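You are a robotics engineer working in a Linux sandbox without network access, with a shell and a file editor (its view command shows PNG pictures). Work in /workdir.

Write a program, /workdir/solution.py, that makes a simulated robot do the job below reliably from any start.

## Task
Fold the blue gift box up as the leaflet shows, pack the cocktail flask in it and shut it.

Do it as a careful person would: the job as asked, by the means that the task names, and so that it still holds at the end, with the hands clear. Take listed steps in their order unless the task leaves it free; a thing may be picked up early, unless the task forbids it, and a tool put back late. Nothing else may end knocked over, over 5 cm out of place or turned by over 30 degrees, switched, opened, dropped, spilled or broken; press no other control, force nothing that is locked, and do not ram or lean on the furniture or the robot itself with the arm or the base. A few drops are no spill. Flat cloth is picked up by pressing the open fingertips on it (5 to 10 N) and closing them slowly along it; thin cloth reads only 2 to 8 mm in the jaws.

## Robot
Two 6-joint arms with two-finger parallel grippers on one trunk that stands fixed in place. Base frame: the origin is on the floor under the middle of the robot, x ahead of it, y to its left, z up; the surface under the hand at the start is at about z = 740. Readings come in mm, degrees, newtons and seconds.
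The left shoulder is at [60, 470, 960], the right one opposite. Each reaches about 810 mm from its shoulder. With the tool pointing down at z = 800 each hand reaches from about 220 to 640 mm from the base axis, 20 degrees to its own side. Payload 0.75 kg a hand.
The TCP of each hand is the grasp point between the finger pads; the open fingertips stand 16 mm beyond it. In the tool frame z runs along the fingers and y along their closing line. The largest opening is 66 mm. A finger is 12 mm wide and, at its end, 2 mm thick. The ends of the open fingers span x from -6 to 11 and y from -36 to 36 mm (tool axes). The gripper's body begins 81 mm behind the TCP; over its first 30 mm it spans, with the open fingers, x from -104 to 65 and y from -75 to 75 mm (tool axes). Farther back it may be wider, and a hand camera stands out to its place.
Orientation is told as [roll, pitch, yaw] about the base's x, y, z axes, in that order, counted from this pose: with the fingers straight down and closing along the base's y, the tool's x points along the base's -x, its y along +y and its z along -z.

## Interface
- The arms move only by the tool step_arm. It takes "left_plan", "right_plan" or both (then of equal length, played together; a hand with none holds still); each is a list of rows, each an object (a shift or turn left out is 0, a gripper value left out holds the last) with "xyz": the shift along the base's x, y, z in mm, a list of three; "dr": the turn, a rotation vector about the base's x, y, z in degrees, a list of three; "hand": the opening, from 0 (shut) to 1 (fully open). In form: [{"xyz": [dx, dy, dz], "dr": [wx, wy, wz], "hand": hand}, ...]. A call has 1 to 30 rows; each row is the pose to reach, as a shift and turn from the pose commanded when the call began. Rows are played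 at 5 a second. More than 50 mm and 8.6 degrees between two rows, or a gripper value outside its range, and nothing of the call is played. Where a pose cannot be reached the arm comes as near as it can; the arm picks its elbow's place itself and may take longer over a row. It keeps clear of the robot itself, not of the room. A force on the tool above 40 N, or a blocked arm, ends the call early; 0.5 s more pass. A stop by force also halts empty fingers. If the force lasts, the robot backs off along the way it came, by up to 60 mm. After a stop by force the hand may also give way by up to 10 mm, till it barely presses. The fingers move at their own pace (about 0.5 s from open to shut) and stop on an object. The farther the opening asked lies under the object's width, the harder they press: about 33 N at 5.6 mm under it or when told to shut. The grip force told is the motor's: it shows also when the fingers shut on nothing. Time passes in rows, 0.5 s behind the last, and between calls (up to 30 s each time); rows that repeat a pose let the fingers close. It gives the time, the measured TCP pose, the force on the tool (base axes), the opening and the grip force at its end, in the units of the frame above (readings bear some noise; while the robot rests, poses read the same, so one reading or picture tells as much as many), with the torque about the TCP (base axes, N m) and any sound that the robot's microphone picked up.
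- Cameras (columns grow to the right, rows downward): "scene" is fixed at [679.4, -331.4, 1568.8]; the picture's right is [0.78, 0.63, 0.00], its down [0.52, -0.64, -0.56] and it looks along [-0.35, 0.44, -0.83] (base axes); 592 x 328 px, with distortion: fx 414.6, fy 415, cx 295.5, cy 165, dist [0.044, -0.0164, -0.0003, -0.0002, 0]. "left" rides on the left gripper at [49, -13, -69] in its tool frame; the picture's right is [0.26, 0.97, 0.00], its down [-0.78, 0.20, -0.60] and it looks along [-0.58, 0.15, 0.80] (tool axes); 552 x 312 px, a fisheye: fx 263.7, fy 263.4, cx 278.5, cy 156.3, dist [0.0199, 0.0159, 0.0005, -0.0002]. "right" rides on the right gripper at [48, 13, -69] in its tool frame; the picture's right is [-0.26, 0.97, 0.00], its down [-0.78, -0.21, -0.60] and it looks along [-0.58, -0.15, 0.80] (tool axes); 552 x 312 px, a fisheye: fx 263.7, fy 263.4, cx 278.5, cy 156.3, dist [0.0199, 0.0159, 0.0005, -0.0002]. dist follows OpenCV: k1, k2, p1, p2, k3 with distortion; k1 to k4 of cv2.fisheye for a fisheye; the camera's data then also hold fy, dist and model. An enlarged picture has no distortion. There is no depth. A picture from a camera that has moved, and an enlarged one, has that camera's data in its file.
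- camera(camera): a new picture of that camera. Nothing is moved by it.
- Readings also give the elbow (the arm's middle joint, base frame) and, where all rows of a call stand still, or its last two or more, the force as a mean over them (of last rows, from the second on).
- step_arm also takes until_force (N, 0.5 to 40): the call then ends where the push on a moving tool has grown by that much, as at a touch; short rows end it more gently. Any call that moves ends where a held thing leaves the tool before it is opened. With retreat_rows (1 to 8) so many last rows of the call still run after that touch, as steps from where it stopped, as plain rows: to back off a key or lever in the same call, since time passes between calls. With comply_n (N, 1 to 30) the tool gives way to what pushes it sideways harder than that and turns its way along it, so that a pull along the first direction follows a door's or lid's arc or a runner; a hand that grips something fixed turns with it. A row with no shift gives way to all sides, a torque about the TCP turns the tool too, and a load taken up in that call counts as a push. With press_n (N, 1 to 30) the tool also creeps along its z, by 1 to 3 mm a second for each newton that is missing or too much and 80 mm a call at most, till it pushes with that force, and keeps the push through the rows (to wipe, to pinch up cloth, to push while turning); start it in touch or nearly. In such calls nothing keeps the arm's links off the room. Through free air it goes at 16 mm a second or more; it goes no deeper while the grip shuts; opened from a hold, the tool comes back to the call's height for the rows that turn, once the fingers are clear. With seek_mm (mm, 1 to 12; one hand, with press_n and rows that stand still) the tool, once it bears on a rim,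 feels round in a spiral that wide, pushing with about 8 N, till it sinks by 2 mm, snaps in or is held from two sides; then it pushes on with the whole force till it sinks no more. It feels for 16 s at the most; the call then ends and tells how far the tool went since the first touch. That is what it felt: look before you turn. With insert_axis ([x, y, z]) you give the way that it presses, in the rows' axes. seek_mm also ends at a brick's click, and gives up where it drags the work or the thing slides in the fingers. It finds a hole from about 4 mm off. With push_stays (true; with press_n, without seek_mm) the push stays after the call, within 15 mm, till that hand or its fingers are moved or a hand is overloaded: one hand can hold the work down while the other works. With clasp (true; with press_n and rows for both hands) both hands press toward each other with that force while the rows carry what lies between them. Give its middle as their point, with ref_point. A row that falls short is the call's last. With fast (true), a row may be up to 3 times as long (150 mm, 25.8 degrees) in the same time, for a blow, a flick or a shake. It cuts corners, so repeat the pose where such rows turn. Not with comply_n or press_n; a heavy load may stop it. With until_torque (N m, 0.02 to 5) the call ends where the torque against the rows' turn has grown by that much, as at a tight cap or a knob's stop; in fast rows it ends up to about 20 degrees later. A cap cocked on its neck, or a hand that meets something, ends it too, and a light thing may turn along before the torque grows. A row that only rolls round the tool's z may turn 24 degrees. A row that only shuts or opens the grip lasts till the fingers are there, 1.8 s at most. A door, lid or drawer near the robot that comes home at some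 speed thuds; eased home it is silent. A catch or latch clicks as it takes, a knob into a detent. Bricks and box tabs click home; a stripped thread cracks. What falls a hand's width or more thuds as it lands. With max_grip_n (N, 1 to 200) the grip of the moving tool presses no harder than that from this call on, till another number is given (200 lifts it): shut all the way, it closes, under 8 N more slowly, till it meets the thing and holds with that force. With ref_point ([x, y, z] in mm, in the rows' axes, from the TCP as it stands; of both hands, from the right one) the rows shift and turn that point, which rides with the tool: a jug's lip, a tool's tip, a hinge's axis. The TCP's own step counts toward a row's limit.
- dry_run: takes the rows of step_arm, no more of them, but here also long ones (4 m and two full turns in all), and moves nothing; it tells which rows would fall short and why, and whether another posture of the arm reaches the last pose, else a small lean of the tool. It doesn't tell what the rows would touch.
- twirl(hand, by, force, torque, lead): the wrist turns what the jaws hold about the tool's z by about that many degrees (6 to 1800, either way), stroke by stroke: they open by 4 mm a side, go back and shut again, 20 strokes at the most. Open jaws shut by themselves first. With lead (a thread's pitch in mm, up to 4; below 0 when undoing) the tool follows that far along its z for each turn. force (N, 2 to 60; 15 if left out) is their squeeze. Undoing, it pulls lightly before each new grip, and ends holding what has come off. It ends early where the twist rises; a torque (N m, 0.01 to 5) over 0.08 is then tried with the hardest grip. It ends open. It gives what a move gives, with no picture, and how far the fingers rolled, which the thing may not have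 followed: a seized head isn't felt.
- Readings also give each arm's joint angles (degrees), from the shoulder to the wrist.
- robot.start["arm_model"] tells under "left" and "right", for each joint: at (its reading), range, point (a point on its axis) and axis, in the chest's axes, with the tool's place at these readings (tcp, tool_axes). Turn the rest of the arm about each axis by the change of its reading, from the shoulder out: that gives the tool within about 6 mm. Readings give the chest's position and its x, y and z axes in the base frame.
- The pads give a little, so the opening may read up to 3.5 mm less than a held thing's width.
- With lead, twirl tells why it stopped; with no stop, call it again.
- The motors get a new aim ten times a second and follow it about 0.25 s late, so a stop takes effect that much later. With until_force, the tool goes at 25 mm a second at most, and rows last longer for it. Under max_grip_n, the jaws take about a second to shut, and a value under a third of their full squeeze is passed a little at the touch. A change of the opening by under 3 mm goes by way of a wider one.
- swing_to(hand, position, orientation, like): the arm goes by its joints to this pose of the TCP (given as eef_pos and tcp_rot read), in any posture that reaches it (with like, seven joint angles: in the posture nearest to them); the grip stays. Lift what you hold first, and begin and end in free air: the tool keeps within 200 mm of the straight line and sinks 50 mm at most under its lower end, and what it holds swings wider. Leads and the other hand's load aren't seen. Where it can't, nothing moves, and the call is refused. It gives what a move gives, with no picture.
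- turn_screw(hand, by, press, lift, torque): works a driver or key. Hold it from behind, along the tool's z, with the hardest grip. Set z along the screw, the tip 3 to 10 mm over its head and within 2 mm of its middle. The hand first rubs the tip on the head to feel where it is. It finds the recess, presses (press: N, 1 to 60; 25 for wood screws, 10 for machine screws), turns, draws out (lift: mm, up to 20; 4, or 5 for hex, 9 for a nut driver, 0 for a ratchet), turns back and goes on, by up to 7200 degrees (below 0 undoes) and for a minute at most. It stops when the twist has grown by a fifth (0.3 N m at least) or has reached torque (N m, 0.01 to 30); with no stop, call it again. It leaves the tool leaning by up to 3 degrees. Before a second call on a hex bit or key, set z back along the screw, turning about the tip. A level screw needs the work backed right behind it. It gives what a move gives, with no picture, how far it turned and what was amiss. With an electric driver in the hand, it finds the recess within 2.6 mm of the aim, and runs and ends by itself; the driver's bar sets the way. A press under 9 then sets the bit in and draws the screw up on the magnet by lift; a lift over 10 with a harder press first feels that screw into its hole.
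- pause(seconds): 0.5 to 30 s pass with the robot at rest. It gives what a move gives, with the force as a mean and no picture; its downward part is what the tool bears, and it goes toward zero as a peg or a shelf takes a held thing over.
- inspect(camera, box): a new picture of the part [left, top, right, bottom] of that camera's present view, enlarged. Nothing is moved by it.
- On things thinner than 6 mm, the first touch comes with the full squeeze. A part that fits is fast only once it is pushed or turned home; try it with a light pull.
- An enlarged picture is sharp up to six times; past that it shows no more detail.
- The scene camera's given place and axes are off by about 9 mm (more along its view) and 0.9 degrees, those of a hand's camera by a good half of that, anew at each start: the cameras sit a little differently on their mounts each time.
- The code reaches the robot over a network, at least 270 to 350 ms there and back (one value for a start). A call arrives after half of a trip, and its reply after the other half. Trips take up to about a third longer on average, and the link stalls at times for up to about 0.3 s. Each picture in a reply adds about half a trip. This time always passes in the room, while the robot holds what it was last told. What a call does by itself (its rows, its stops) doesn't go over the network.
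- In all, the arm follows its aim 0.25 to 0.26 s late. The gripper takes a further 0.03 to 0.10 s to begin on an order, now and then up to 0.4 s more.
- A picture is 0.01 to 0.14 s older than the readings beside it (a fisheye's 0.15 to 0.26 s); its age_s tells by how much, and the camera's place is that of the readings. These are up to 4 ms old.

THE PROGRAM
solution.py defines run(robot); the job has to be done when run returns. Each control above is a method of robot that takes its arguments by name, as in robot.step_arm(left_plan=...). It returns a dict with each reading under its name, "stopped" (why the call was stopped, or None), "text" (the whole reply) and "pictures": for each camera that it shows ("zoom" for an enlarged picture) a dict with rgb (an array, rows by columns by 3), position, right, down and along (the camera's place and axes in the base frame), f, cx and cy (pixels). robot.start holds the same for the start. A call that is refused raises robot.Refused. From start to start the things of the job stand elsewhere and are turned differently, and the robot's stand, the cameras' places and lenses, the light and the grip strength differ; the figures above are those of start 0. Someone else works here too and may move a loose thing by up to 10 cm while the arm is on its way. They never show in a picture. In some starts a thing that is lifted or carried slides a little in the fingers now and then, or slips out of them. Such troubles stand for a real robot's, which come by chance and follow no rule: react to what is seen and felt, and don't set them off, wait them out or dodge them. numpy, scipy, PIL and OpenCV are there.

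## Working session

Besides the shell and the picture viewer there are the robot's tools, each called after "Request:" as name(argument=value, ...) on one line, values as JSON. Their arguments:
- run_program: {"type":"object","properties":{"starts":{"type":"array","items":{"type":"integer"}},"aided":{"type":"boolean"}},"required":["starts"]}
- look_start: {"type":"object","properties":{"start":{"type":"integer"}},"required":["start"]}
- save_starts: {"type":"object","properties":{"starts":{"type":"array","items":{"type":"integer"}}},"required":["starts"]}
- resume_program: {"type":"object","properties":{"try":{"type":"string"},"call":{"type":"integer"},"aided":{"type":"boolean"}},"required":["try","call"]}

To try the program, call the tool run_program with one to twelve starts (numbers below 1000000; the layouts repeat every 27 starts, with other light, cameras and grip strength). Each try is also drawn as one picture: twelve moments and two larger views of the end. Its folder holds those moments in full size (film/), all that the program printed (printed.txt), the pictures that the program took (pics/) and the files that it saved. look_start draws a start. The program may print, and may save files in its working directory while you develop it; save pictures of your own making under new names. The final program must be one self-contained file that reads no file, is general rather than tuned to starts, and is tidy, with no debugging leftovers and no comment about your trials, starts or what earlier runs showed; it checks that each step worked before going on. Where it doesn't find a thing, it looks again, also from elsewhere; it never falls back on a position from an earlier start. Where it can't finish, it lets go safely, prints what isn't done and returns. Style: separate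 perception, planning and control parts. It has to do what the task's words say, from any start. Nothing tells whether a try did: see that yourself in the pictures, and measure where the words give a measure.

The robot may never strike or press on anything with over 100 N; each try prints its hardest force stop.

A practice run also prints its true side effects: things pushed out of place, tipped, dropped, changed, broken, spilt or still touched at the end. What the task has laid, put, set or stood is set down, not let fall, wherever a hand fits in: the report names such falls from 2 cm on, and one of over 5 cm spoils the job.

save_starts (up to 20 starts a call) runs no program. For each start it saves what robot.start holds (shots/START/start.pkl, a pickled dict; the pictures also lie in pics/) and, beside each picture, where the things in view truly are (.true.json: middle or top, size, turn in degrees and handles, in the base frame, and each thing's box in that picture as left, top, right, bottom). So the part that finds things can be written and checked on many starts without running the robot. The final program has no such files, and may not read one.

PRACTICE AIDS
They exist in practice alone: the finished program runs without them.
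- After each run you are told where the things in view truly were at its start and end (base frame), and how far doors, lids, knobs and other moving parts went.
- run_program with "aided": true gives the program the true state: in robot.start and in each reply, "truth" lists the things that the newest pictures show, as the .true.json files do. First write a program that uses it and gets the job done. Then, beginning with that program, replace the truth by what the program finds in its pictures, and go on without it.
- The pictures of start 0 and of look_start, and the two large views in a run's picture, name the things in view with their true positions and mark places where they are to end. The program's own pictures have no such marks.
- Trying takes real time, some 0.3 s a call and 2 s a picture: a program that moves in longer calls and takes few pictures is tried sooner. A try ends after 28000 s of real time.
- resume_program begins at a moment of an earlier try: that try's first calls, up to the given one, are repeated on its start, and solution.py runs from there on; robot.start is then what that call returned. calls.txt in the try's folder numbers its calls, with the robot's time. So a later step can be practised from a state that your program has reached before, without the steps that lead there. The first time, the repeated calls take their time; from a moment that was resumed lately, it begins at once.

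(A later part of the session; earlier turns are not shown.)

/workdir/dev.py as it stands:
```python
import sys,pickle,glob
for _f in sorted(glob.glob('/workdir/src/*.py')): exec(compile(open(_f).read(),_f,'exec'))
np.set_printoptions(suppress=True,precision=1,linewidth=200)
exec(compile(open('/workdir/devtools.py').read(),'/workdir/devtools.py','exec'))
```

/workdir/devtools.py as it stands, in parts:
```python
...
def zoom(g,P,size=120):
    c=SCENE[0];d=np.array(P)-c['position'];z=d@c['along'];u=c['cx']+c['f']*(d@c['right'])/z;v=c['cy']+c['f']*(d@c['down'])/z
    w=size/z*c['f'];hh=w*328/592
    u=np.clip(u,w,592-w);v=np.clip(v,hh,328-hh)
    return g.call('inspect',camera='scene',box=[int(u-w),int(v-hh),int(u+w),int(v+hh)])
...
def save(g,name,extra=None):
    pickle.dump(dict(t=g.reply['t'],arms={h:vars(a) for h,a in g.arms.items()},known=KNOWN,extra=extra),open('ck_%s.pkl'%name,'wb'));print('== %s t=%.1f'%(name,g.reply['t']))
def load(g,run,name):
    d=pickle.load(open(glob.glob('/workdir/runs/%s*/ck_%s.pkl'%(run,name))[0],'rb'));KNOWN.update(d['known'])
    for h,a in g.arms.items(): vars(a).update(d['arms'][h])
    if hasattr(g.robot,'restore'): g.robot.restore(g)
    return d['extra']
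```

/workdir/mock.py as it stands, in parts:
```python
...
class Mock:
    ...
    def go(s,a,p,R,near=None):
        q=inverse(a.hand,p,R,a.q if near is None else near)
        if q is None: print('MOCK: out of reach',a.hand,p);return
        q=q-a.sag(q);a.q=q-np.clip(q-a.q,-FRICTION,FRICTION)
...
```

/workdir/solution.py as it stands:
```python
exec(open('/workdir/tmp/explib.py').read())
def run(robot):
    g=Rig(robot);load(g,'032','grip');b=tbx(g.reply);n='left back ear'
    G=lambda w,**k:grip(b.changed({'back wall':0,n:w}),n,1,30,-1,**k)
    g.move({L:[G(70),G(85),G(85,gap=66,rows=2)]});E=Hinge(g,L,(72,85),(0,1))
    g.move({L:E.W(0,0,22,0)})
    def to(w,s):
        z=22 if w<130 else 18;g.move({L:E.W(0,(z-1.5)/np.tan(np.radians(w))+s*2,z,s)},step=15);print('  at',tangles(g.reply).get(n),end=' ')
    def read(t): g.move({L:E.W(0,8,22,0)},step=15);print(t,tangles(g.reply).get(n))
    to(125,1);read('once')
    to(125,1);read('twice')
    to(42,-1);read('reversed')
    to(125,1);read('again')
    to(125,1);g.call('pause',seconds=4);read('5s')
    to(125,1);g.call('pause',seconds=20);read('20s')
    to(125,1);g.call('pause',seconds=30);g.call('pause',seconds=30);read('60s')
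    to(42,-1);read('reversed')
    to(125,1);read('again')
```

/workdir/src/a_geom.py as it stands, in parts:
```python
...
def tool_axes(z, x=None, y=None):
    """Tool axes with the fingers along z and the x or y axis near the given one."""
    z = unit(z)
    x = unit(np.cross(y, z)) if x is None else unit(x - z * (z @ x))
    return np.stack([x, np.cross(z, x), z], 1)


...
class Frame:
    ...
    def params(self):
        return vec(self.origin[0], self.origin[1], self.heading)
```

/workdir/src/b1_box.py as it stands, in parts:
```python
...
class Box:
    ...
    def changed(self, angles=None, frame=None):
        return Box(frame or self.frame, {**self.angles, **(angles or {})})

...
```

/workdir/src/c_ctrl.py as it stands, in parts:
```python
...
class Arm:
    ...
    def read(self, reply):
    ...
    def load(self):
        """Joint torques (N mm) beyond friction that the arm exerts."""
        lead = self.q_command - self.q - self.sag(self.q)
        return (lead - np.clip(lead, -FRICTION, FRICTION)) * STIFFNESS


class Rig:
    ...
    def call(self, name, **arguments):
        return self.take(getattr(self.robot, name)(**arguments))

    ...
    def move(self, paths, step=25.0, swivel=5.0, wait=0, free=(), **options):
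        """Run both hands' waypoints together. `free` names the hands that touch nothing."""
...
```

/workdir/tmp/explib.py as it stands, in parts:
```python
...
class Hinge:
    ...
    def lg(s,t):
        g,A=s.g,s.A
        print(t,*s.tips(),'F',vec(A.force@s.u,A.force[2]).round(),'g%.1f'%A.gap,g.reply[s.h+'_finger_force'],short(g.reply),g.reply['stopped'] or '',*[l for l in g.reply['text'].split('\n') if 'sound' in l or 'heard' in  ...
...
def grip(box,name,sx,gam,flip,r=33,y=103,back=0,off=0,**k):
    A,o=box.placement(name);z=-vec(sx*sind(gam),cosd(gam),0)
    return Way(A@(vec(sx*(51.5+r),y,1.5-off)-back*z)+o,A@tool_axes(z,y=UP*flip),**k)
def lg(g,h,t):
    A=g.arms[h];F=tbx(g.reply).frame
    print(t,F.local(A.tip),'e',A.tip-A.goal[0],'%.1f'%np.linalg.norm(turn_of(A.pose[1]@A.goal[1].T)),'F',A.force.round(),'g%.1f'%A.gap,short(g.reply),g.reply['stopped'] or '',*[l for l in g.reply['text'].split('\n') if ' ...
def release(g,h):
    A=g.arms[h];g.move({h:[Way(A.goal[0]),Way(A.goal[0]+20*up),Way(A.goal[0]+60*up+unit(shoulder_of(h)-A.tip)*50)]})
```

```bash
cd /workdir; cat tmp/explib.py; cat src/b1_box.py; cat src/c_ctrl.py
```

```text
exec(open('/workdir/dev.py').read())
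L,R='left','right';up=vec(0,0,1)
class Hinge:
    def __init__(s,g,h,H,u,xs=None):
        B=tbx(g.reply).frame;s.g,s.h,s.xs=g,h,xs;s.H=B(*H,0);s.u=B.dir(*u,0);s.A=g.arms[h]
        if xs is None: s.xs=min((1,-1),key=lambda k:abs(inverse(h,s.H-s.u*30+[0,0,50],tool_axes(-up*.9+unit(s.H-shoulder_of(h))*.1,y=s.u*k),vec(0,0,1.5,0,1,0))[5]))
    def W(s,a,x,z,which,gp=66,P=0,t=0,side=0,**k):
        RR=tool_axes(-s.u*sind(a)-up*cosd(a),y=s.u*s.xs);RR=turn(RR[:,1]*s.xs*side)@RR
        o=RR[:,1]*s.xs*gp/2;tip=s.H+s.u*x+up*z-which*o+t*np.cross(up,s.u)
        return Way(tip,RR,push=[0,0,-P],at=tip-o,**k)
    def tips(s):
        A=s.A;o=A.pose[1][:,1]*s.xs*A.gap/2
        return [vec((p-s.H)@s.u,(p-s.H)@np.cross(up,s.u),p[2]-740) for p in (A.tip+o,A.tip-o)]
    def lg(s,t):
        g,A=s.g,s.A
        print(t,*s.tips(),'F',vec(A.force@s.u,A.force[2]).round(),'g%.1f'%A.gap,g.reply[s.h+'_finger_force'],short(g.reply),g.reply['stopped'] or '',*[l for l in g.reply['text'].split('\n') if 'sound' in l or 'heard' in l])
    def pinch(s,Lf,N,P=24,phis=(5,20,38),quiet=True):
        g,h,W,A=s.g,s.h,s.W,s.A
        go(g,h,W(3,Lf+4,70,1,gap=66))
        g.move({h:[W(3,Lf+4,25,1)]},free=[h])
        g.move({h:[W(3,Lf+4,8,1)]},free=[h])
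        x=Lf+4-66
        g.move({h:[W(2.3,x,4,-1),W(2.0,x,2.5,-1,rest=True),W(2.0,x,2.5,-1,P=P,rest=True,rows=3)]},step=4)
        g.move({h:W(2.0,x+1,2.5,-1,63,P=P,gap=40,rest=True,rows=5)},max_grip_n=N)
        x=s.tips()[1][0]
        for ph in phis:
            g.move({h:W(-ph,x,3,-1,A.gap-.5,P=P*(1-ph/150))},swivel=2.5)
            if A.gap<45: break
        s.lg('tilt%d'%ph)
        gp=A.gap;g.move({h:[W(-ph,x,5,-1,gp,gap=gp+3.5,rows=2),W(-ph,x,14,-1,gp,gap=66),W(-ph/2,x,70,-1,gp)]},max_grip_n=200);s.lg('open')
def hold(g,h,P,lean=25,toward=None,force=18):
    A=g.arms[h];d=unit((shoulder_of(h)-P)*[1,1,0]) if toward is None else toward
    RR=tool_axes(-d*sind(lean)-up*cosd(lean),x=d)
    go(g,h,Way(P+70*up,RR,gap=0));g.move({h:Way(P+14*up)},free=[h])
    g.move({h:[Way(P+4*up),Way(P+4*up,push=[0,0,-force],rest=True,rows=2)]},step=6)

def go(g,h,w): g.travel(h,w,tbx(g.reply).points(),max_grip_n=200)
def grip(box,name,sx,gam,flip,r=33,y=103,back=0,off=0,**k):
    A,o=box.placement(name);z=-vec(sx*sind(gam),cosd(gam),0)
    return Way(A@(vec(sx*(51.5+r),y,1.5-off)-back*z)+o,A@tool_axes(z,y=UP*flip),**k)
def lg(g,h,t):
    A=g.arms[h];F=tbx(g.reply).frame
    print(t,F.local(A.tip),'e',A.tip-A.goal[0],'%.1f'%np.linalg.norm(turn_of(A.pose[1]@A.goal[1].T)),'F',A.force.round(),'g%.1f'%A.gap,short(g.reply),g.reply['stopped'] or '',*[l for l in g.reply['text'].split('\n') if 'sound' in l or 'heard' in l or 'short' in l])
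def release(g,h):
    A=g.arms[h];g.move({h:[Way(A.goal[0]),Way(A.goal[0]+20*up),Way(A.goal[0]+60*up+unit(shoulder_of(h)-A.tip)*50)]})
# ----------------------------------------------------------------------------
# The box: panels in the box frame (X towards the lid, Y to the left, z up)
# ----------------------------------------------------------------------------
CARD = 3.0


class Panel:
    """A flat panel, hinged to its parent along the line through `hinge` across `outward`."""

    def __init__(self, parent, hinge, outward, length, outline):
        self.parent, self.length = parent, length
        self.hinge, self.outward = vec(*hinge, CARD / 2), vec(*outward, 0)
        self.outline = np.array(outline, float)
        (x0, y0), (x1, y1) = self.outline.min(0), self.outline.max(0)
        grid = np.array([(x, y) for x in np.linspace(x0, x1, int((x1 - x0) / 12) + 2)
                         for y in np.linspace(y0, y1, int((y1 - y0) / 12) + 2)])
        inside = [cv2.pointPolygonTest(self.outline.astype("f4"), tuple(p), True) > -1 for p in grid]
        flat = np.vstack([grid[inside], self.outline])
        self.points = np.c_[flat, np.full(len(flat), CARD / 2)]


def mirrored(half):
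    return half + [(x, -y) for x, y in half[::-1] if y]


def make_panels():
    panels = {
        "base": Panel(None, (0, 0), (1, 0), 0, mirrored([(51.5, 88.3), (-51.5, 88.3)])),
        "front wall": Panel("base", (-51.5, 0), (-1, 0), 50.5, mirrored(
            [(-51.5, 85), (-102, 85), (-102, 10.7), (-96.5, 9.2), (-92.7, 5.3), (-91.3, 0)])),
        "back wall": Panel("base", (51.5, 0), (1, 0), 51, mirrored([(51.5, 85), (102.6, 85)])),
        "lid": Panel("back wall", (102.6, 0), (1, 0), 99.4, mirrored([(102.6, 77.3), (202, 77.3)])),
        "tuck flap": Panel("lid", (202, 0), (1, 0), 44.7, mirrored(
            [(202, 72), (226, 72), (234, 70.7), (240.5, 66.5), (245, 60), (246.7, 52)])),
    }
    ear = [(55, 85), (55, 127.5), (59, 131.5), (84.5, 131.5), (99, 107), (100.5, 85)]
    wing = [(104.8, 77.3), (106, 84), (110, 91), (116, 98.5), (124.5, 105.5), (147.5, 118.5), (181, 118.5),
            (195.5, 77.3)]
    for side, s in SIDE.items():
        def add(name, parent, x, y, length, outline):
            panels[side + " " + name] = Panel(parent, (x, s * y), (0, s), length, [(a, s * b) for a, b in outline])

        add("front ear", "front wall", -72, 85, 46.5, [(-x, y) for x, y in ear])
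        add("back ear", "back wall", 72, 85, 46.5, ear)
        add("lid wing", "lid", 164, 77.3, 41.2, wing)
        add("outer wall", "base", 0, 88.3, 51.2, [(53, 88.3), (53, 139.5), (-53, 139.5), (-53, 88.3)])
        add("wall top", side + " outer wall", 0, 139.5, 6.6,
            [(48.7, 139.5), (48.4, 146.1), (-48.4, 146.1), (-48.7, 139.5)])
        add("inner wall", side + " wall top", 0, 146.1, 47.9,
            [(48.4, 146.1), (45.5, 194), (10, 194), (8.5, 196.5), (-8.5, 196.5), (-10, 194), (-45.5, 194),
             (-48.4, 146.1)])
    return panels


PANELS = make_panels()


class Box:
    """Where the box lies and how far each crease is folded (degrees)."""

    def __init__(self, frame, angles=None):
        self.frame = frame
        self.angles = dict.fromkeys(PANELS, 0.0)
        self.angles.update(angles or {})

    def changed(self, angles=None, frame=None):
        return Box(frame or self.frame, {**self.angles, **(angles or {})})

    def placement(self, name):
        """Rotation and shift that take a panel from the flat blank to where it is."""
        panel = PANELS[name]
        if panel.parent is None:
            return self.frame.axes, self.frame.origin
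        axes, origin = self.placement(panel.parent)
        fold = turn(self.angles[name] * vec(panel.outward[1], -panel.outward[0], 0))
        return axes @ fold, origin + axes @ (panel.hinge - fold @ panel.hinge)

    def place(self, name, points):
        axes, origin = self.placement(name)
        return np.asarray(points, float) @ axes.T + origin

    def points(self, names=PANELS):
        return np.vstack([self.place(name, PANELS[name].points) for name in names])


# ----------------------------------------------------------------------------
# Control: arms that follow true fingertip poses in spite of offsets and friction
# ----------------------------------------------------------------------------
FRICTION = np.radians([0.16, 0.78, 0.39, 0.18, 0.18, 0.2])
STIFFNESS = 1000.0 * vec(90, 240, 250, 25, 70, 12)
SAG = np.radians([0.0, -2.25, -1.65, -9.0, -4.0, 0.0]) / 1000.0
ROWS_PER_CALL = 30


class Trouble(Exception):
    """A step did not work."""


class Way:
    """A waypoint: true fingertip pose, finger gap (mm) and the force (N) to push with.

    The force acts at the point `at`. With `rest` the command no longer leads the joints' friction."""

    def __init__(self, tip=None, axes=None, gap=None, push=(0, 0, 0), at=None, rest=False, rows=1):
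        self.tip, self.axes, self.gap, self.rest, self.rows = tip, axes, gap, rest, rows
        self.push = np.r_[push, np.zeros(3) if at is None else np.cross(at - tip, push)]


class Arm:
    def __init__(self, hand):
        self.hand = hand
        self.offset = np.zeros(6)
        self.bias = np.zeros(6)
        self.slip = np.zeros(6)
        self.push = np.zeros(6)
        self.q = self.gap = self.command = self.goal = self.q_goal = self.q_command = None

    def read(self, reply):
        q = np.radians(np.delete(reply[self.hand + "_joint angles"], 2))
        q[[0, 3, 5]] *= -SIDE[self.hand]
        axes = from_rpy(reply[self.hand + "_tcp_rot"])
        self.read_pose = np.asarray(reply[self.hand + "_eef_pos"]) + TIP * axes[:, 2], axes
        tip, model_axes = forward(self.hand, q)
        weight = vec(1, 1, 1, 60, 60, 60)
        error = np.r_[self.read_pose[0] - TIP * axes[:, 2] - tip + TIP * model_axes[:, 2],
                      np.radians(turn_of(axes @ model_axes.T))] * weight
        jac = jacobian(self.hand, q) * weight[:, None]
        self.q = q + np.linalg.solve(jac.T @ jac + 60.0 ** 2 * np.eye(6), jac.T @ error)
        self.gap = reply[self.hand + "_finger_gap"]
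        self.force = np.asarray(reply[self.hand + "_ft_force"])

    @property
    def pose(self):
        return forward(self.hand, self.q + self.offset)

    @property
    def tip(self):
        return self.pose[0]

    @property
    def shape(self):
        return Shape(self.hand, self.q + self.offset, self.gap)

    def restart(self, command=None):
        """Forget the goal, after the robot has set the commanded pose itself."""
        self.command = command or self.read_pose
        self.q_command = inverse(self.hand, *self.command, self.q)
        self.goal, self.q_goal = self.pose, self.q.copy()
        self.push = np.zeros(6)
        self.slip = np.clip((self.q_command - self.q - self.sag(self.q)) / FRICTION, -1, 1)

    def sag(self, q):
        jac = jacobian(self.hand, q)
        centre = -125.0 * forward(self.hand, q)[1][:, 2]
        return -SAG * (jac[2] + np.cross(jac[3:].T, centre)[:, 2]) + self.bias

    def joints_for(self, tip, axes, near):
        q = inverse(self.hand, tip, axes, near + self.offset)
        if q is None or np.any(q - self.offset < JOINT_MIN) or np.any(q - self.offset > JOINT_MAX):
            raise Trouble("the %s arm cannot reach %s" % (self.hand, np.round(tip)))
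        return q - self.offset

    def commands(self, rows, free):
        """Joint commands for rows of (tip, axes, gap, push), led by friction, sag and load."""
        out, last, slip = [], self.q if free else self.q_goal, self.slip
        for tip, axes, gap, push, lead in rows:
            q = self.joints_for(tip, axes, last)
            load = jacobian(self.hand, q).T @ push / STIFFNESS
            slip = lead * np.clip(slip + (q - last) / (0.08 * FRICTION), -1, 1)
            out.append((q + self.sag(q) + load + slip * FRICTION, q, slip, gap))
            last = q
        return out

    def learn(self, q_before):
        """Update the joint bias from a move through free air."""
        lead = self.q_command - self.q - self.sag(self.q)
        moved = (self.q - q_before) * self.slip > np.radians(0.12)
        rest = lead - np.clip(lead, -FRICTION, FRICTION)
        self.bias += np.where(moved, 0.6 * (lead - self.slip * FRICTION), 0.8 * rest)

    def load(self):
        """Joint torques (N mm) beyond friction that the arm exerts."""
        lead = self.q_command - self.q - self.sag(self.q)
        return (lead - np.clip(lead, -FRICTION, FRICTION)) * STIFFNESS


class Rig:
    """Both arms and the link to the robot."""

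    def __init__(self, robot):
        self.robot = robot
        self.arms = {hand: Arm(hand) for hand in HANDS}
        self.sounds = []
        self.take(robot.start)
        for arm in self.arms.values():
            arm.restart()

    def take(self, reply):
        self.reply = reply
        if "left_eef_pos" in reply:
            for arm in self.arms.values():
                arm.read(reply)
        return reply

    def call(self, name, **arguments):
        return self.take(getattr(self.robot, name)(**arguments))

    def swing(self, hand, tip, axes, like=None):
        """Move by the joints through free air; this also fixes the commanded pose."""
        arm = self.arms[hand]
        q = arm.joints_for(tip, axes, arm.q if like is None else like)
        command = forward(hand, q + arm.sag(q))
        angles = np.degrees(q)
        angles[[0, 3, 5]] *= -SIDE[hand]
        self.call("swing_to", hand=hand, position=(command[0] - TIP * command[1][:, 2]).tolist(),
                  orientation=to_rpy(command[1]).tolist(), like=np.insert(angles, 2, 0.0).tolist())
        arm.restart(command)

    def rows_for(self, paths, step, swivel):
        rows = {hand: [] for hand in paths}
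        state = {hand: (*self.arms[hand].goal, None, self.arms[hand].push) for hand in paths}
        for i in range(max(len(path) for path in paths.values())):
            legs, count = {}, 1
            for hand, path in paths.items():
                way, (tip, axes, gap, push) = path[min(i, len(path) - 1)], state[hand]
                state[hand] = (tip if way.tip is None else np.asarray(way.tip, float),
                               axes if way.axes is None else way.axes, way.gap, way.push)
                shift, spin = state[hand][0] - tip, turn_of(state[hand][1] @ axes.T)
                legs[hand] = tip, axes, push, shift, spin, not way.rest
                count = max(count, way.rows if i < len(path) else 1, int(np.ceil(np.linalg.norm(shift) / step - 0.01)),
                            int(np.ceil(np.linalg.norm(spin) / swivel - 0.01)))
            for hand, (tip, axes, push, shift, spin, lead) in legs.items():
                for f in np.arange(1, count + 1) / count:
                    rows[hand].append((tip + f * shift, turn(f * spin) @ axes, state[hand][2],
                                       push + f * (state[hand][3] - push), lead))
        return rows

    def move(self, paths, step=25.0, swivel=5.0, wait=0, free=(), **options):
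        """Run both hands' waypoints together. `free` names the hands that touch nothing."""
        paths = {h: p if isinstance(p, list) else [p] for h, p in paths.items()}
        rows = self.rows_for(paths, step, swivel)
        rows = {hand: r + r[-1:] * wait for hand, r in rows.items()}
        for first in range(0, len(next(iter(rows.values()))), ROWS_PER_CALL):
            plans, ends = {}, {}
            for hand, part in rows.items():
                arm, part = self.arms[hand], part[first:first + ROWS_PER_CALL]
                commands = arm.commands(part, hand in free)
                plans[hand + "_plan"] = [self.row(arm, q, gap) for q, _, _, gap in commands]
                ends[hand] = part[-1], commands[-1], commands[-2][1] if len(part) > 1 else arm.q
            reply = self.call("step_arm", **plans, **options)
            if reply["stopped"]:
                for hand in rows:
                    self.arms[hand].restart()
                return False
            for hand, (row, (q_command, q, slip, _), q_before) in ends.items():
                arm = self.arms[hand]
                arm.goal, arm.push = row[:2], row[3]
                arm.q_command, arm.q_goal, arm.slip = q_command, q, slip
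                arm.command = forward(hand, q_command)
                if hand in free:
                    arm.learn(q_before)
        return True

    def travel(self, hand, way, things, **options):
        """Go to a waypoint through free air, round the things and the other arm."""
        arm = self.arms[hand]
        end = posture(hand, way.tip, way.axes)
        gap = arm.gap if way.gap is None else way.gap
        line = None if end is None else plan_route(hand, arm.q_goal + arm.offset, end, gap,
                                                   self.arms[OTHER[hand]].shape, things)
        if line is None:
            raise Trouble("no free way for the %s arm to %s" % (hand, np.round(way.tip)))
        path = [Way(*forward(hand, q), gap=way.gap if 3 * i >= len(line) - 1 else None) for i, q in enumerate(line)]
        if not self.move({hand: path}, step=50, swivel=8.5, free=[hand], **options):
            raise Trouble("the %s arm was stopped on its way" % hand)

    @staticmethod
    def row(arm, q, gap):
        tip, axes = forward(arm.hand, q)
        shift = tip - TIP * axes[:, 2] - arm.command[0] + TIP * arm.command[1][:, 2]
        row = {"xyz": shift.tolist(), "dr": turn_of(axes @ arm.command[1].T).tolist()}
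        if gap is not None:
            row["hand"] = float(np.clip(gap / MAX_GAP, 0, 1))
        return row
```

```bash
cd /workdir; sed -i "s/if hasattr(g.robot,'restore')/if type(g.robot).__name__=='Mock'/" devtools.py; grep -n "class " mock.py; cat src/a_geom.py src/b2_space.py; cat dev.py; cat mock.py; tail -5 runs/032_start9/calls.txt; cat runs/032_start9/printed.txt
```

```text
4:class Mock:
5:    class Refused(Exception): pass
from functools import lru_cache

import numpy as np
import cv2
from scipy.ndimage import map_coordinates
from scipy.optimize import least_squares
from scipy.spatial.distance import cdist
from scipy.spatial.transform import Rotation

# ----------------------------------------------------------------------------
# Geometry and kinematics (mm; angles in degrees unless they are joint angles)
# ----------------------------------------------------------------------------
HANDS = ("left", "right")
SIDE = {"left": 1, "right": -1}
OTHER = {"left": "right", "right": "left"}
TABLE_Z = 740.0
UP = np.array([0.0, 0.0, 1.0])
TIP = 16.0
MAX_GAP = 66.0
TOOL_DOWN = np.diag([-1.0, 1.0, -1.0])
FLANGE = np.array([[0.0, 0, 1], [0, 1, 0], [-1, 0, 0]])
JOINT_MIN = np.radians([-175, -104, 2, -175, -105, -175])
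JOINT_MAX = np.radians([175, 70, 178, 175, 126, 175])
SAFE_MIN = np.radians([-165, -95, 24, -150, 12, -166])
SAFE_MAX = np.radians([165, 66, 165, 150, 120, 166])
UPPER_ARM, FOREARM, HAND_LENGTH = (59.55, 0.0, 300.0), 300.0, 199.8 + TIP


def vec(*values):
    return np.array(values, float)


def unit(v):
    v = np.asarray(v, float)
    return v / (np.linalg.norm(v) + 1e-12)


def sind(a):
    return np.sin(np.radians(a))


def cosd(a):
    return np.cos(np.radians(a))


def wrap(a):
    return (a + 180.0) % 360.0 - 180.0


def turn(rotvec):
    return cv2.Rodrigues(np.radians(np.asarray(rotvec, float)))[0]


def turn_of(matrix):
    return Rotation.from_matrix(matrix).as_rotvec(degrees=True)


def rot_x(a):
    c, s = np.cos(a), np.sin(a)
    return np.array([[1, 0, 0], [0, c, -s], [0, s, c]])


def rot_y(a):
    c, s = np.cos(a), np.sin(a)
    return np.array([[c, 0, s], [0, 1, 0], [-s, 0, c]])


def rot_z(a):
    c, s = np.cos(a), np.sin(a)
    return np.array([[c, -s, 0], [s, c, 0], [0, 0, 1]])


def from_rpy(rpy):
    return Rotation.from_euler("xyz", rpy, degrees=True).as_matrix() @ TOOL_DOWN


def to_rpy(axes):
    return Rotation.from_matrix(axes @ TOOL_DOWN).as_euler("xyz", degrees=True)


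def tool_axes(z, x=None, y=None):
    """Tool axes with the fingers along z and the x or y axis near the given one."""
    z = unit(z)
    x = unit(np.cross(y, z)) if x is None else unit(x - z * (z @ x))
    return np.stack([x, np.cross(z, x), z], 1)


def shoulder_of(hand):
    return vec(60.0, 470.0 * SIDE[hand], 960.0)


def chain(hand, q):
    """Elbow, wrist, fingertip, tool axes and the six joint axes."""
    waist = rot_z(q[0])
    upper = waist @ rot_y(q[1])
    fore = upper @ rot_y(q[2] - np.pi / 2)
    pitched = fore @ rot_x(q[3]) @ rot_y(q[4])
    axes = pitched @ rot_x(q[5]) @ FLANGE
    elbow = shoulder_of(hand) + upper @ UPPER_ARM
    wrist = elbow + FOREARM * fore[:, 0]
    joints = np.array([waist[:, 2], upper[:, 1], fore[:, 1], fore[:, 0], pitched[:, 1], pitched[:, 0]])
    return elbow, wrist, wrist + HAND_LENGTH * axes[:, 2], axes, joints


def forward(hand, q):
    """Pose of the point midway between the fingertips."""
    return chain(hand, q)[2:4]


def jacobian(hand, q):
    elbow, wrist, tip, _, joints = chain(hand, q)
    origins = np.array([shoulder_of(hand)] * 2 + [elbow] + [wrist] * 3)
    return np.vstack([np.cross(joints, tip - origins).T, joints.T])


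def inverse(hand, tip, axes, near):
    """Joint angles (elbow up) for a fingertip pose, nearest to `near`; None if out of reach."""
    d = tip - HAND_LENGTH * axes[:, 2] - shoulder_of(hand)
    upper, span = np.linalg.norm(UPPER_ARM), np.linalg.norm(d)
    if not 60.0 < span < upper + FOREARM - 0.5:
        return None
    kink = np.arctan2(UPPER_ARM[0], UPPER_ARM[2])
    q0 = np.arctan2(d[1], d[0])
    q1 = (np.arctan2(np.hypot(d[0], d[1]), d[2]) - kink
          - np.arccos((upper ** 2 + span ** 2 - FOREARM ** 2) / (2 * upper * span)))
    q2 = np.pi + kink - np.arccos((upper ** 2 + FOREARM ** 2 - span ** 2) / (2 * upper * FOREARM))
    m = (rot_z(q0) @ rot_y(q1 + q2 - np.pi / 2)).T @ axes @ FLANGE.T
    options = []
    for s in (1, -1):
        q = vec(q0, q1, q2, np.arctan2(s * m[1, 0], -s * m[2, 0]),
                s * np.arccos(np.clip(m[0, 0], -1, 1)), np.arctan2(s * m[0, 1], s * m[0, 2]))
        options.append(near + (q - near + np.pi) % (2 * np.pi) - np.pi)
    return min(options, key=lambda q: np.abs(q - near).sum())


class Frame:
    """A frame lying on the table: x, y and heading."""

    def __init__(self, x, y, heading):
        self.origin = vec(x, y, TABLE_Z)
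        self.heading = float(heading)
        self.axes = rot_z(np.radians(heading))

    def __call__(self, *p):
        return self.origin + self.dir(*p)

    def dir(self, *p):
        return (np.asarray(p[0], float) if len(p) == 1 else vec(*p)) @ self.axes.T

    def local(self, p):
        return (np.asarray(p) - self.origin) @ self.axes

    def params(self):
        return vec(self.origin[0], self.origin[1], self.heading)


# ----------------------------------------------------------------------------
# Free space: the shape of the arms and what they must keep clear of
# ----------------------------------------------------------------------------
HAND_BLOCKS = [((-20, -76, -118), (30, 76, -94)), ((38, -24, -112), (66, 24, -84)),
               ((-115, -26, -160), (-62, 26, -116)), ((-70, -30, -150), (30, 30, -116)),
               ((-28, -34, -235), (28, 34, -118))]
ROBOT_BLOCKS = [((-400, -700, 855), (182, 700, 915)), ((-400, -150, 0), (120, 150, 855))]
ARM_RADIUS = 34.0


def hand_blocks(gap):
    """The hand as blocks in its tool axes, from the point between the fingertips."""
    blocks = list(HAND_BLOCKS)
    for near, far in ((0, 8), (8, 18), (18, 30), (30, 46), (46, 66), (66, 94)):
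        inner, outer = gap / 2 + 0.08 * near, gap / 2 + min(2 + 0.42 * far, 26)
        width = min(5.5 + 0.32 * far, 28)
        blocks += [((-width, inner, -far), (width, outer, -near)), ((-width, -outer, -far), (width, -inner, -near))]
    return np.array(blocks, float)


@lru_cache(None)
def hand_points(gap):
    points = []
    for low, high in hand_blocks(gap):
        lines = [np.linspace(a, b, int((b - a) / 30) + 2) for a, b in zip(low, high)]
        points.append(np.stack(np.meshgrid(*lines), -1).reshape(-1, 3))
    return np.vstack(points)


def block_distance(points, blocks):
    blocks = np.asarray(blocks, float)
    beyond = np.maximum(blocks[:, 0] - points[:, None], points[:, None] - blocks[:, 1])
    return float((np.linalg.norm(np.maximum(beyond, 0), axis=2) + np.minimum(beyond.max(2), 0)).min())


class Shape:
    """The room that an arm takes up at true joint angles q."""

    def __init__(self, hand, q, gap):
        elbow, wrist, self.tip, self.axes, _ = chain(hand, q)
        self.gap = 6 * int(round(gap / 6))
        self.spine = np.linspace(wrist, elbow, 9)
        self.points = self.tip + hand_points(self.gap) @ self.axes.T

    def distance(self, points, limit=60.0):
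        """Distance to a cloud of points, up to `limit`."""
        if not len(points):
            return limit
        limit = min(limit, cdist(points, self.spine).min() - ARM_RADIUS)
        local = (points - self.tip) @ self.axes
        near = local[np.all(np.abs(local - (-25, 0, -118)) < vec(90, 76, 118) + max(limit, 0), axis=1)]
        return min(limit, block_distance(near, hand_blocks(self.gap))) if len(near) else limit

    def distance_to_arm(self, other):
        return min(self.distance(other.points), other.distance(self.points),
                   cdist(self.spine, other.spine).min() - 2 * ARM_RADIUS)

    def distance_to_robot(self):
        return min(block_distance(self.points, ROBOT_BLOCKS), block_distance(self.spine, ROBOT_BLOCKS) - ARM_RADIUS)

    def height(self):
        return self.points[:, 2].min() - TABLE_Z


def posture(hand, tip, axes):
    """True joint angles for a pose, wrist bent downwards and well within all limits; or None."""
    q = inverse(hand, tip, axes, vec(0, 0, 1.5, 0, 1.2, 0))
    if q is None:
        return None
    if q[4] < 0:
        q[3:] = q[3] + np.pi, -q[4], q[5] + np.pi
    q[[3, 5]] = (q[[3, 5]] + np.pi) % (2 * np.pi) - np.pi
    return q if np.all(q > SAFE_MIN) and np.all(q < SAFE_MAX) else None


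def joint_line(hand, start, end, step=38.0, swivel=7.0):
    """Joint angles from start (left out) to end, a row of the robot apart."""
    poses = [forward(hand, q) for q in np.linspace(start, end, 7)]
    pace = max(max(np.linalg.norm(b[0] - a[0]) / step, np.linalg.norm(turn_of(b[1] @ a[1].T)) / swivel)
               for a, b in zip(poses, poses[1:]))
    return list(np.linspace(start, end, int(6 * pace) + 2)[1:])


def plan_route(hand, start, end, gap, other, things):
    """A way in joint space that keeps clear of the other arm, the robot, the table and the things."""
    def room(q):
        shape = Shape(hand, q, gap)
        return vec(shape.height(), shape.distance_to_robot(), shape.distance_to_arm(other), shape.distance(things))

    def shifted(q, shift):
        tip, axes = forward(hand, q)
        found = posture(hand, tip + shift, axes)
        return q if found is None or np.abs(found - q).max() > 1.2 else found

    wanted = vec(30, 15, 30, 22)
    ends = [(forward(hand, q)[0], np.minimum(room(q) - 2.0, wanted)) for q in (start, end)]

    def clear(q):
        tip = forward(hand, q)[0]
        least = np.min([need + 0.1 * max(np.linalg.norm(tip - at) - 30, 0) for at, need in ends] + [wanted], 0)
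        return np.all(room(q) >= least)

    homeward = unit((shoulder_of(hand) - forward(hand, end)[0]) * (0, 1, 0))
    routes = [[]] + [[shifted(start, a * UP + b * homeward), shifted(end, a * UP + b * homeward)]
                     for a, b in ((35, 0), (70, 0), (40, 70), (120, 40), (70, 140), (190, 100))]
    rng = np.random.default_rng(0)
    for _ in range(120):
        vias = [shifted(q, rng.uniform((-60, -90, 0), (90, 90, 200)) + 50 * homeward) for q in (start, end)]
        middle = (vias[0] + vias[1]) / 2 + rng.normal(0, 0.25, 6) - vec(0, 0.2, 0, 0, 0, 0)
        routes.append([vias[0], np.clip(middle, SAFE_MIN, SAFE_MAX), vias[1]])
    for vias in routes:
        stops = [start] + vias + [end]
        line = [q for a, b in zip(stops, stops[1:]) for q in joint_line(hand, a, b)]
        if all(clear(q) for q in line[::3] + line[1::3] + line[2::3]):
            return line
    return None


import sys,pickle,glob
for _f in sorted(glob.glob('/workdir/src/*.py')): exec(compile(open(_f).read(),_f,'exec'))
np.set_printoptions(suppress=True,precision=1,linewidth=200)
exec(compile(open('/workdir/devtools.py').read(),'/workdir/devtools.py','exec'))
# offline kinematic stand-in for the robot: python3 mock.py START [file]
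import sys,pickle,json,os,copy,runpy
exec(open('/workdir/dev.py').read())
class Mock:
    class Refused(Exception): pass
    def __init__(s,st,grip=None):
        d='/workdir/shots/%d/'%(st%27);s.start=pickle.load(open(d+'start.pkl','rb'))
        s.start['truth']=json.load(open(d+'pics/000_scene.true.json'))['things']
        s.a={h:Arm(h) for h in HANDS};s.t=0;s.n=0;s.trace=[]
        for a in s.a.values(): a.read(s.start);a.restart();a.hand_cmd=1
    def reply(s):
        r={'stopped':None,'text':'','t':s.t,'truth':s.start['truth'],'pictures':{}};s.n+=1
        for h,a in s.a.items():
            p,R=forward(h,a.q);q=np.degrees(a.q);q[[0,3,5]]*=-SIDE[h]
            r.update({h+'_eef_pos':p-16*R[:,2],h+'_tcp_rot':to_rpy(R),h+'_joint angles':np.insert(q,2,0),h+'_finger_gap':a.gap,h+'_ft_force':np.zeros(3),h+'_torque':np.zeros(3),h+'_finger_force':0})
        return r
    def go(s,a,p,R,near=None):
        q=inverse(a.hand,p,R,a.q if near is None else near)
        if q is None: print('MOCK: out of reach',a.hand,p);return
        q=q-a.sag(q);a.q=q-np.clip(q-a.q,-FRICTION,FRICTION)
    def step_arm(s,left_plan=None,right_plan=None,**k):
        n=len(left_plan or right_plan);assert n<=30
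        last={h:(np.zeros(3),np.eye(3)) for h in HANDS};base={h:s.a[h].command for h in HANDS}
        for i in range(n):
            for h,pl in zip(HANDS,(left_plan,right_plan)):
                if not pl: continue
                a=s.a[h];r=pl[i];d=np.array(r['xyz']);T=turn(r['dr']);m=3 if k.get('fast') else 1
                if np.linalg.norm(d-last[h][0])>50*m or np.linalg.norm(turn_of(T@last[h][1].T))>8.6*m: raise s.Refused('row too long %s %d'%(h,i))
                last[h]=d,T;R=T@base[h][1];p=base[h][0]-16*base[h][1][:,2]+d+16*R[:,2]
                s.go(a,p,R);a.command=p,R
                if 'hand' in r:a.gap=66*r['hand']
            s.trace.append((s.n,{h:(a.q.copy(),a.gap) for h,a in s.a.items()}))
        s.t+=.2*n+.9;return s.reply()
    def swing_to(s,hand,position,orientation,like):
        a=s.a[hand];R=from_rpy(orientation);p=np.array(position)+16*R[:,2];q=np.radians(np.delete(like,2));q[[0,3,5]]*=-SIDE[hand]
        s.go(a,p,R,q);a.command=p,R;s.t+=2;return s.reply()
    def restore(s,g):
        for h,a in g.arms.items(): vars(s.a[h]).update(copy.deepcopy(vars(a)))
        g.reply=s.reply()
    def pause(s,seconds): s.t+=seconds;return s.reply()
    def camera(s,camera,**k):
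        r=s.reply();r['pictures']={camera:s.start['pictures'][camera],'zoom':s.start['pictures'][camera]};return r
    inspect=camera
if __name__=='__main__':
    st=int(sys.argv[1]);d='/tmp/mock_start%d'%st;os.makedirs(d,exist_ok=True);os.chdir(d)
    m=Mock(st);runpy.run_path(sys.argv[2] if len(sys.argv)>2 else '/workdir/solution.py')['run'](m);print('MOCK done: %d calls %.0f s'%(m.n,m.t))
23 52.7 s step_arm
24 54.4 s step_arm
25 56.1 s step_arm
26 58.2 s step_arm
27 58.5 s inspect
tilt38 [30.4 -1.6 36.8] [-13.9  -1.6   3.9] F [10. 27.] g55.2 7.2 lbe=50 box 313 99 742 h4 t0 
open [42.9 -2.1 88.7] [-19.6  -2.1  67.2] F [-9. -4.] g66.1 0.2 lbe=21 box 313 98 742 h4 t0 
in [ 87.5 101.5  20.4] e [-1.  -0.3  0.2] 0.3 F [2. 0. 3.] g56.0 lbe=21 box 314 100 741 h3 t0 
grip [85.1 93.6 17.3] e [ 0.8 -1.7  1. ] 0.9 F [-2.  0.  8.] g2.2 lbe=52 box 314 100 741 h3 t0 
== grip t=43.5
(20, 52) [78.6 93.6 25.8] e [-1.1 -0.9 -0.3] 0.8 F [ 8. -4. -6.] g2.0 bw=18 lbe=52 box 313 100 741 h4 t0 
(45, 45) [67.1 96.  32.9] e [-0.8 -0.4 -0.9] 0.6 F [ 6. -2. -6.] g2.0 bw=43 lbe=44 box 313 100 741 h4 t0 
(70, 25) [58.8 99.2 34.7] e [ 0.1 -0.4 -0.4] 1.4 F [ 3. -3.  2.] g2.2 bw=67 lbe=25 box 313 100 741 h4 t0 
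(90, 0) [ 55.2 100.9  34.5] e [ 0.7 -0.4 -0. ] 1.4 F [-4.  1.  6.] g2.2 bw=87 rlw=-2 box 313 100 741 h4 t0 
(100, -20) [56.  99.9 34.6] e [ 1.6  0.3 -0.4] 2.3 F [-2.  1.  2.] g2.5 bw=94 lbe=-19 rlw=-15 box 312 101 741 h5 t0 
(110, -40) [56.3 96.3 35.8] e [ 1.   0.7 -0.7] 2.1 F [ 0.  0. -7.] g2.5 bw=104 lbe=-40 rlw=-38 box 312 101 741 h5 t0 
off [ 84.4 140.3  83.8] e [ 1.5 -0.9  1.2] 0.6 F [ 1.  0. -6.] g39.5 bw=50 lbe=-7 llw=1 rlw=-14 box 311 101 741 h5 t0 
== off t=58.2
```

Request:
resume_program(try="runs/032_start9", call=19, aided=true)

```text
start 9: the program ran to its end; ended at 166 s after 24 calls; force stops 0; side effects: w box is still touched; picture: runs/034_start9/film.png
truly, at the start (base frame, mm): blue gift box middle [314.0, 98.0, 741.0], turned -86.0 degrees; cocktail flask middle [482.0, -138.0, 752.0], turned -127.0 degrees; blue gift box inside top [318.0, 98.0, 743.0], turned -86.0 degrees; blue gift box right inner wall middle [324.0, -73.0, 741.0], turned to 0.0 degrees (shut 90.0, open 0.0); blue gift box right wall top middle [322.0, -45.0, 741.0], turned to -0.0 degrees (shut 90.0, open 0.0); blue gift box right outer wall middle [321.0, -16.0, 741.0], turned to -0.0 degrees (shut 90.0, open 0.0); blue gift box left outer wall middle [307.0, 212.0, 741.0], turned to -0.0 degrees (shut 90.0, open 0.0); blue gift box right back ear middle [396.0, -5.0, 741.0], turned to 0.0 degrees (shut 90.0, open 0.0); blue gift box back wall middle [391.0, 102.0, 741.0], turned to -0.0 degrees (shut 90.0, open 0.0); blue gift box left back ear middle [382.0, 209.0, 741.0], turned to 0.0 degrees (shut 90.0, open 0.0); blue gift box left wall top middle [305.0, 240.0, 741.0], turned to -0.0 degrees (shut 90.0, open 0.0); blue gift box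 front wall middle [237.0, 93.0, 741.0], turned to 0.0 degrees (shut 90.0, open 0.0); blue gift box left front ear middle [231.0, 200.0, 741.0], turned to -0.0 degrees (shut 90.0, open 0.0); blue gift box right front ear middle [245.0, -14.0, 741.0], turned to -0.0 degrees (shut 90.0, open 0.0); blue gift box left inner wall middle [303.0, 268.0, 741.0], turned to 0.0 degrees (shut 90.0, open 0.0); blue gift box lid middle [466.0, 107.0, 741.0], turned to -0.0 degrees (shut 90.0, open 0.0)
truly, at the end (base frame, mm): blue gift box middle [314.0, 100.0, 741.0], turned -87.0 degrees; cocktail flask middle [482.0, -138.0, 752.0], turned -127.0 degrees; blue gift box inside top [318.0, 100.0, 743.0], turned -87.0 degrees; blue gift box left back ear middle [385.0, 195.0, 763.0], turned to 73.8 degrees (shut 90.0, open 0.0); blue gift box right outer wall middle [321.0, -14.0, 742.0], turned to 0.2 degrees (shut 90.0, open 0.0); blue gift box right front ear middle [245.0, -11.0, 742.0], turned to 0.1 degrees (shut 90.0, open 0.0); blue gift box right wall top middle [323.0, -43.0, 742.0], turned to -0.0 degrees (shut 90.0, open 0.0); blue gift box left outer wall middle [308.0, 214.0, 742.0], turned to 0.0 degrees (shut 90.0, open 0.0); blue gift box front wall middle [238.0, 95.0, 742.0], turned to 0.1 degrees (shut 90.0, open 0.0); blue gift box left lid wing middle [462.0, 204.0, 742.0], turned to 0.2 degrees (shut 90.0, open 0.0); blue gift box left wall top middle [306.0, 242.0, 742.0], turned to -0.0 degrees (shut 90.0, open 0.0); blue gift box back wall middle [391.0, 104.0, 742.0], turned to 0.0 degrees (shut 90.0, open 0.0); blue gift box right back ear middle [396.0, -3.0, 742.0], turned to 0.1 degrees (shut 90.0, open 0.0); blue gift box right inner wall middle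 [324.0, -71.0, 742.0], turned to -0.0 degrees (shut 90.0, open 0.0); blue gift box left inner wall middle [305.0, 270.0, 742.0], turned to -0.0 degrees (shut 90.0, open 0.0); blue gift box lid middle [467.0, 109.0, 742.0], turned to -0.0 degrees (shut 90.0, open 0.0)
truly, parts that move: blue gift box right inner wall turns from 90 (shut) to 0 (open) degrees: 0 at the start, 0 to 0 on the way, -0 at the end; blue gift box right wall top turns from 90 (shut) to 0 (open) degrees: -0 at the start, -0 to -0 on the way, -0 at the end; blue gift box right outer wall turns from 90 (shut) to 0 (open) degrees: -0 at the start, -0 to 0.2 on the way, 0.2 at the end; blue gift box left outer wall turns from 90 (shut) to 0 (open) degrees: -0 at the start, -0 to 0.1 on the way, 0 at the end; blue gift box right back ear turns from 90 (shut) to 0 (open) degrees: 0 at the start, 0 to 0.1 on the way, 0.1 at the end; blue gift box back wall turns from 90 (shut) to 0 (open) degrees: -0 at the start, -0 to 0.4 on the way, 0 at the end; blue gift box left back ear turns from 90 (shut) to 0 (open) degrees: 0 at the start, 0 to 124.5 on the way, 73.8 at the end; blue gift box left wall top turns from 90 (shut) to 0 (open) degrees: -0 at the start, -0 to -0 on the way, -0 at the end
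  at 114.9 once 57.3
  at 114.5 twice 59.9
  at 39.5 reversed 46.3
  at 114.8 again 62.2
  at 113.9 5s 66.5
  at 112.6 20s 69.0
  at 117.1 60s 73.8
  at 43.5 reversed 59.2
  at 116.9 again 73.8
```

```bash
cd /workdir
cat tmp/eargrip.py; cat runs/032_start9/calls.txt | head -30
```

```text
exec(open('/workdir/dev.py').read())
def grip(box,name,sx,gam,flip,r=33,y=103):
    A,o=box.placement(name);z=-vec(sx*sind(gam),cosd(gam),0)
    return A@vec(sx*(51.5+r),y,1.5)+o,A@tool_axes(z,y=UP*flip)
TH=list(range(0,161,10));WS=list(range(-75,76,5))
def solve(wall,sx,F,flip,gam):
    M=np.full((len(TH),len(WS)),-99.);Q=np.zeros((len(TH),len(WS),6));why={}
    for i,th in enumerate(TH):
        for j,w in enumerate(WS):
            if (th<50 and w<0) or (th>130 and w>0): continue
            b=Box(F,{wall+' wall':th,'left %s ear'%wall:w,**({'back wall':88} if wall=='front' else {})});q=posture('left',*grip(b,'left %s ear'%wall,sx,gam,flip))
            if q is None: continue
            s=Shape('left',q,0);Q[i,j]=q
            m=[s.points[s.points@s.axes[:,2]<s.tip@s.axes[:,2]-30,2].min()-743,s.distance_to_robot()-5,s.distance(b.points(['left lid wing','lid']+['left back ear']*(wall=='front'))),*np.degrees(np.minimum(q-SAFE_MIN,SAFE_MAX-q))+3]
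            M[i,j]=min(m);why[i,j]=int(np.argmin(m))
    V=np.full_like(M,-99);V[0]=np.where(np.array(WS)>=45,M[0],-99);P={}
    for i in range(1,len(TH)):
        for j in range(len(WS)):
            c=[(min(V[i-1,k],M[i,j]),-abs(k-j),k) for k in range(max(0,j-1),min(len(WS),j+7)) if np.abs(Q[i,j]-Q[i-1,k]).max()<.7]
            if c: V[i,j],_,P[i,j]=max(c)
    j=int(V[-1].argmax());best=V[-1,j];out=[]
    if best<0: return
    for i in range(len(TH)-1,-1,-1):
        out.append((WS[j],M[i,j],why[i,j],np.degrees(Q[i,j,5])));j=P.get((i,j))
    out=out[::-1];k=int(np.argmin([o[1] for o in out]))
    print(wall,F.params(),flip,gam,'m%.0f@%d/%d'%(best,TH[k],out[k][2]),[o[0] for o in out],'q5 %.0f %.0f'%(out[0][3],out[-1][3]),flush=True)
wall=sys.argv[1]
for x in ((400,420,440) if wall=='front' else (320,345)):
  for flip in(1,-1):
    for gam in(15,25,30,35,45): solve(wall,-1 if wall=='front' else 1,Frame(x,95,0),flip,gam)
1 1.0 s swing_to
2 2.1 s swing_to
3 4.4 s step_arm
4 6.5 s step_arm
5 7.8 s step_arm
6 8.8 s step_arm
7 10.9 s step_arm
8 17.5 s step_arm
9 19.7 s step_arm
10 21.7 s step_arm
11 24.4 s step_arm
12 26.7 s step_arm
13 29.9 s step_arm
14 34.8 s step_arm
15 36.3 s step_arm
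16 37.9 s step_arm
17 39.3 s step_arm
18 40.8 s step_arm
19 43.5 s step_arm
20 45.2 s step_arm
21 47.7 s step_arm
22 50.2 s step_arm
23 52.7 s step_arm
24 54.4 s step_arm
25 56.1 s step_arm
26 58.2 s step_arm
27 58.5 s inspect
```

View /workdir/runs/032_start9/film.png

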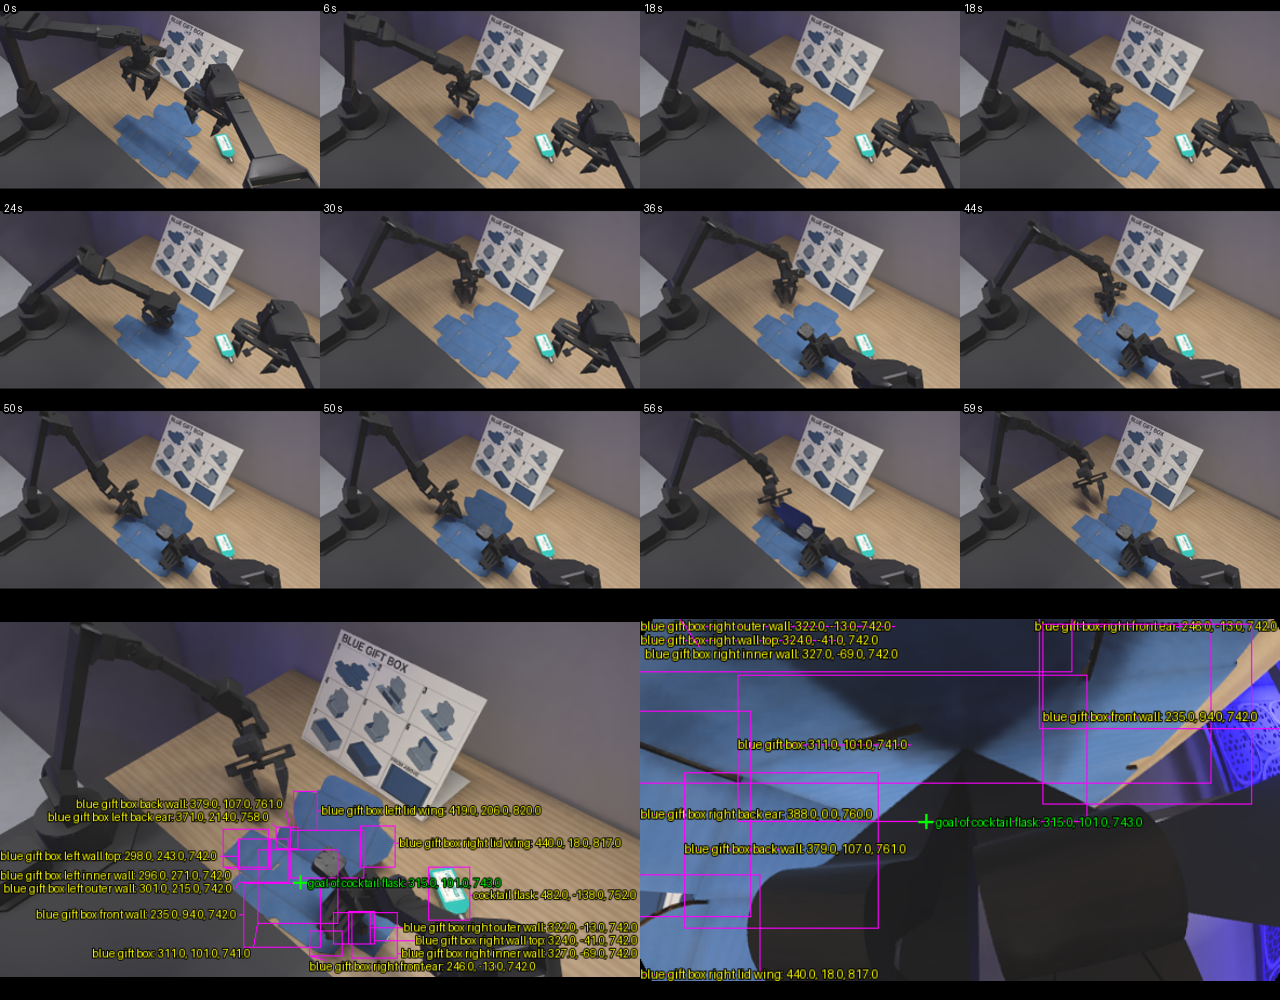

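```bash
cd /workdir; cat > solution.py <<'E'
exec(open('/workdir/tmp/explib.py').read())
def run(robot):
    g=Rig(robot);load(g,'032','grip');b=tbx(g.reply);n='left back ear';SCENE[0]=pickle.load(open('/workdir/shots/9/start.pkl','rb'))['pictures']['scene']
    release(g,R);go(g,R,Way(vec(300,-250,900),tool_axes(-up,x=vec(-1,0,0))));lg(g,L,'free')
    TH=[0,20,40,60,80,90,100,110,120,130,140,150,160,170];WS=[55,38,28,18,12,-5,-25,-45,-60,-70,-75,-75,-75,-75]
    G=lambda th,**k:grip(b.changed({'back wall':th,n:np.interp(th,TH,WS)}),n,1,30,-1,**k)
    for a,c in((0,40),(40,90),(90,130),(130,150),(150,162)):
        g.move({L:[G(t) for t in np.linspace(a,c,int((c-a)/5)+1)[1:]]});lg(g,L,c);print(np.degrees(g.arms[L].q))
    zoom(g,b.frame(0,0,30),200);save(g,'peak',b.frame.params())
    g.call('pause',seconds=4)
    g.move({L:[G(t) for t in np.linspace(162,90,14)[1:]]});lg(g,L,90)
    save(g,'back',b.frame.params())
    g.move({L:[G(90,gap=30,rows=2),G(90,back=60)]});lg(g,L,'off');save(g,'off')
E
python3 mock.py 9 2>&1 | tail -20
```

```text
free [85.9 95.5 17.3] e [ 0.8 -1.7  1. ] 0.9 F [0. 0. 0.] g2.2  box 314 98 741 h4 t0 
40 [ 71.2 101.   29.1] e [-0.2  0.  -0.1] 0.0 F [0. 0. 0.] g2.2  box 314 98 741 h4 t0 
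[-18.   34.3 119.7 -74.8  51.3  82.9]
90 [ 53.  103.   34.4] e [-0.1  0.  -0.1] 0.0 F [0. 0. 0.] g2.2  box 314 98 741 h4 t0 
[-15.8  36.1 126.3 -87.9  58.3 157.2]
130 [43.1 91.3 37.6] e [-0.1  0.1 -0.1] 0.0 F [0. 0. 0.] g2.2  box 314 98 741 h4 t0 
[-32.1  30.4 105.7 -26.6  54.1 151.1]
150 [31.5 89.8 33. ] e [-0.1  0.1 -0.1] 0.0 F [0. 0. 0.] g2.2  box 314 98 741 h4 t0 
[-41.6  22.4 118.2 -12.6  31.6 140.4]
162 [25.4 89.8 28.1] e [-0.1  0.1 -0.1] 0.0 F [0. 0. 0.] g2.2  box 314 98 741 h4 t0 
[-47.7  20.  126.1   9.2  16.6 117.3]
== peak t=24.3
90 [ 52.9 103.   34.4] e [-0.2  0.  -0.1] 0.0 F [0. 0. 0.] g2.2  box 314 98 741 h4 t0 
== back t=35.2
off [ 57.5 154.7  64.4] e [-0.1  0.  -0.1] 0.0 F [0. 0. 0.] g30.0  box 314 98 741 h4 t0 
== off t=37.1
MOCK done: 12 calls 37 s
```

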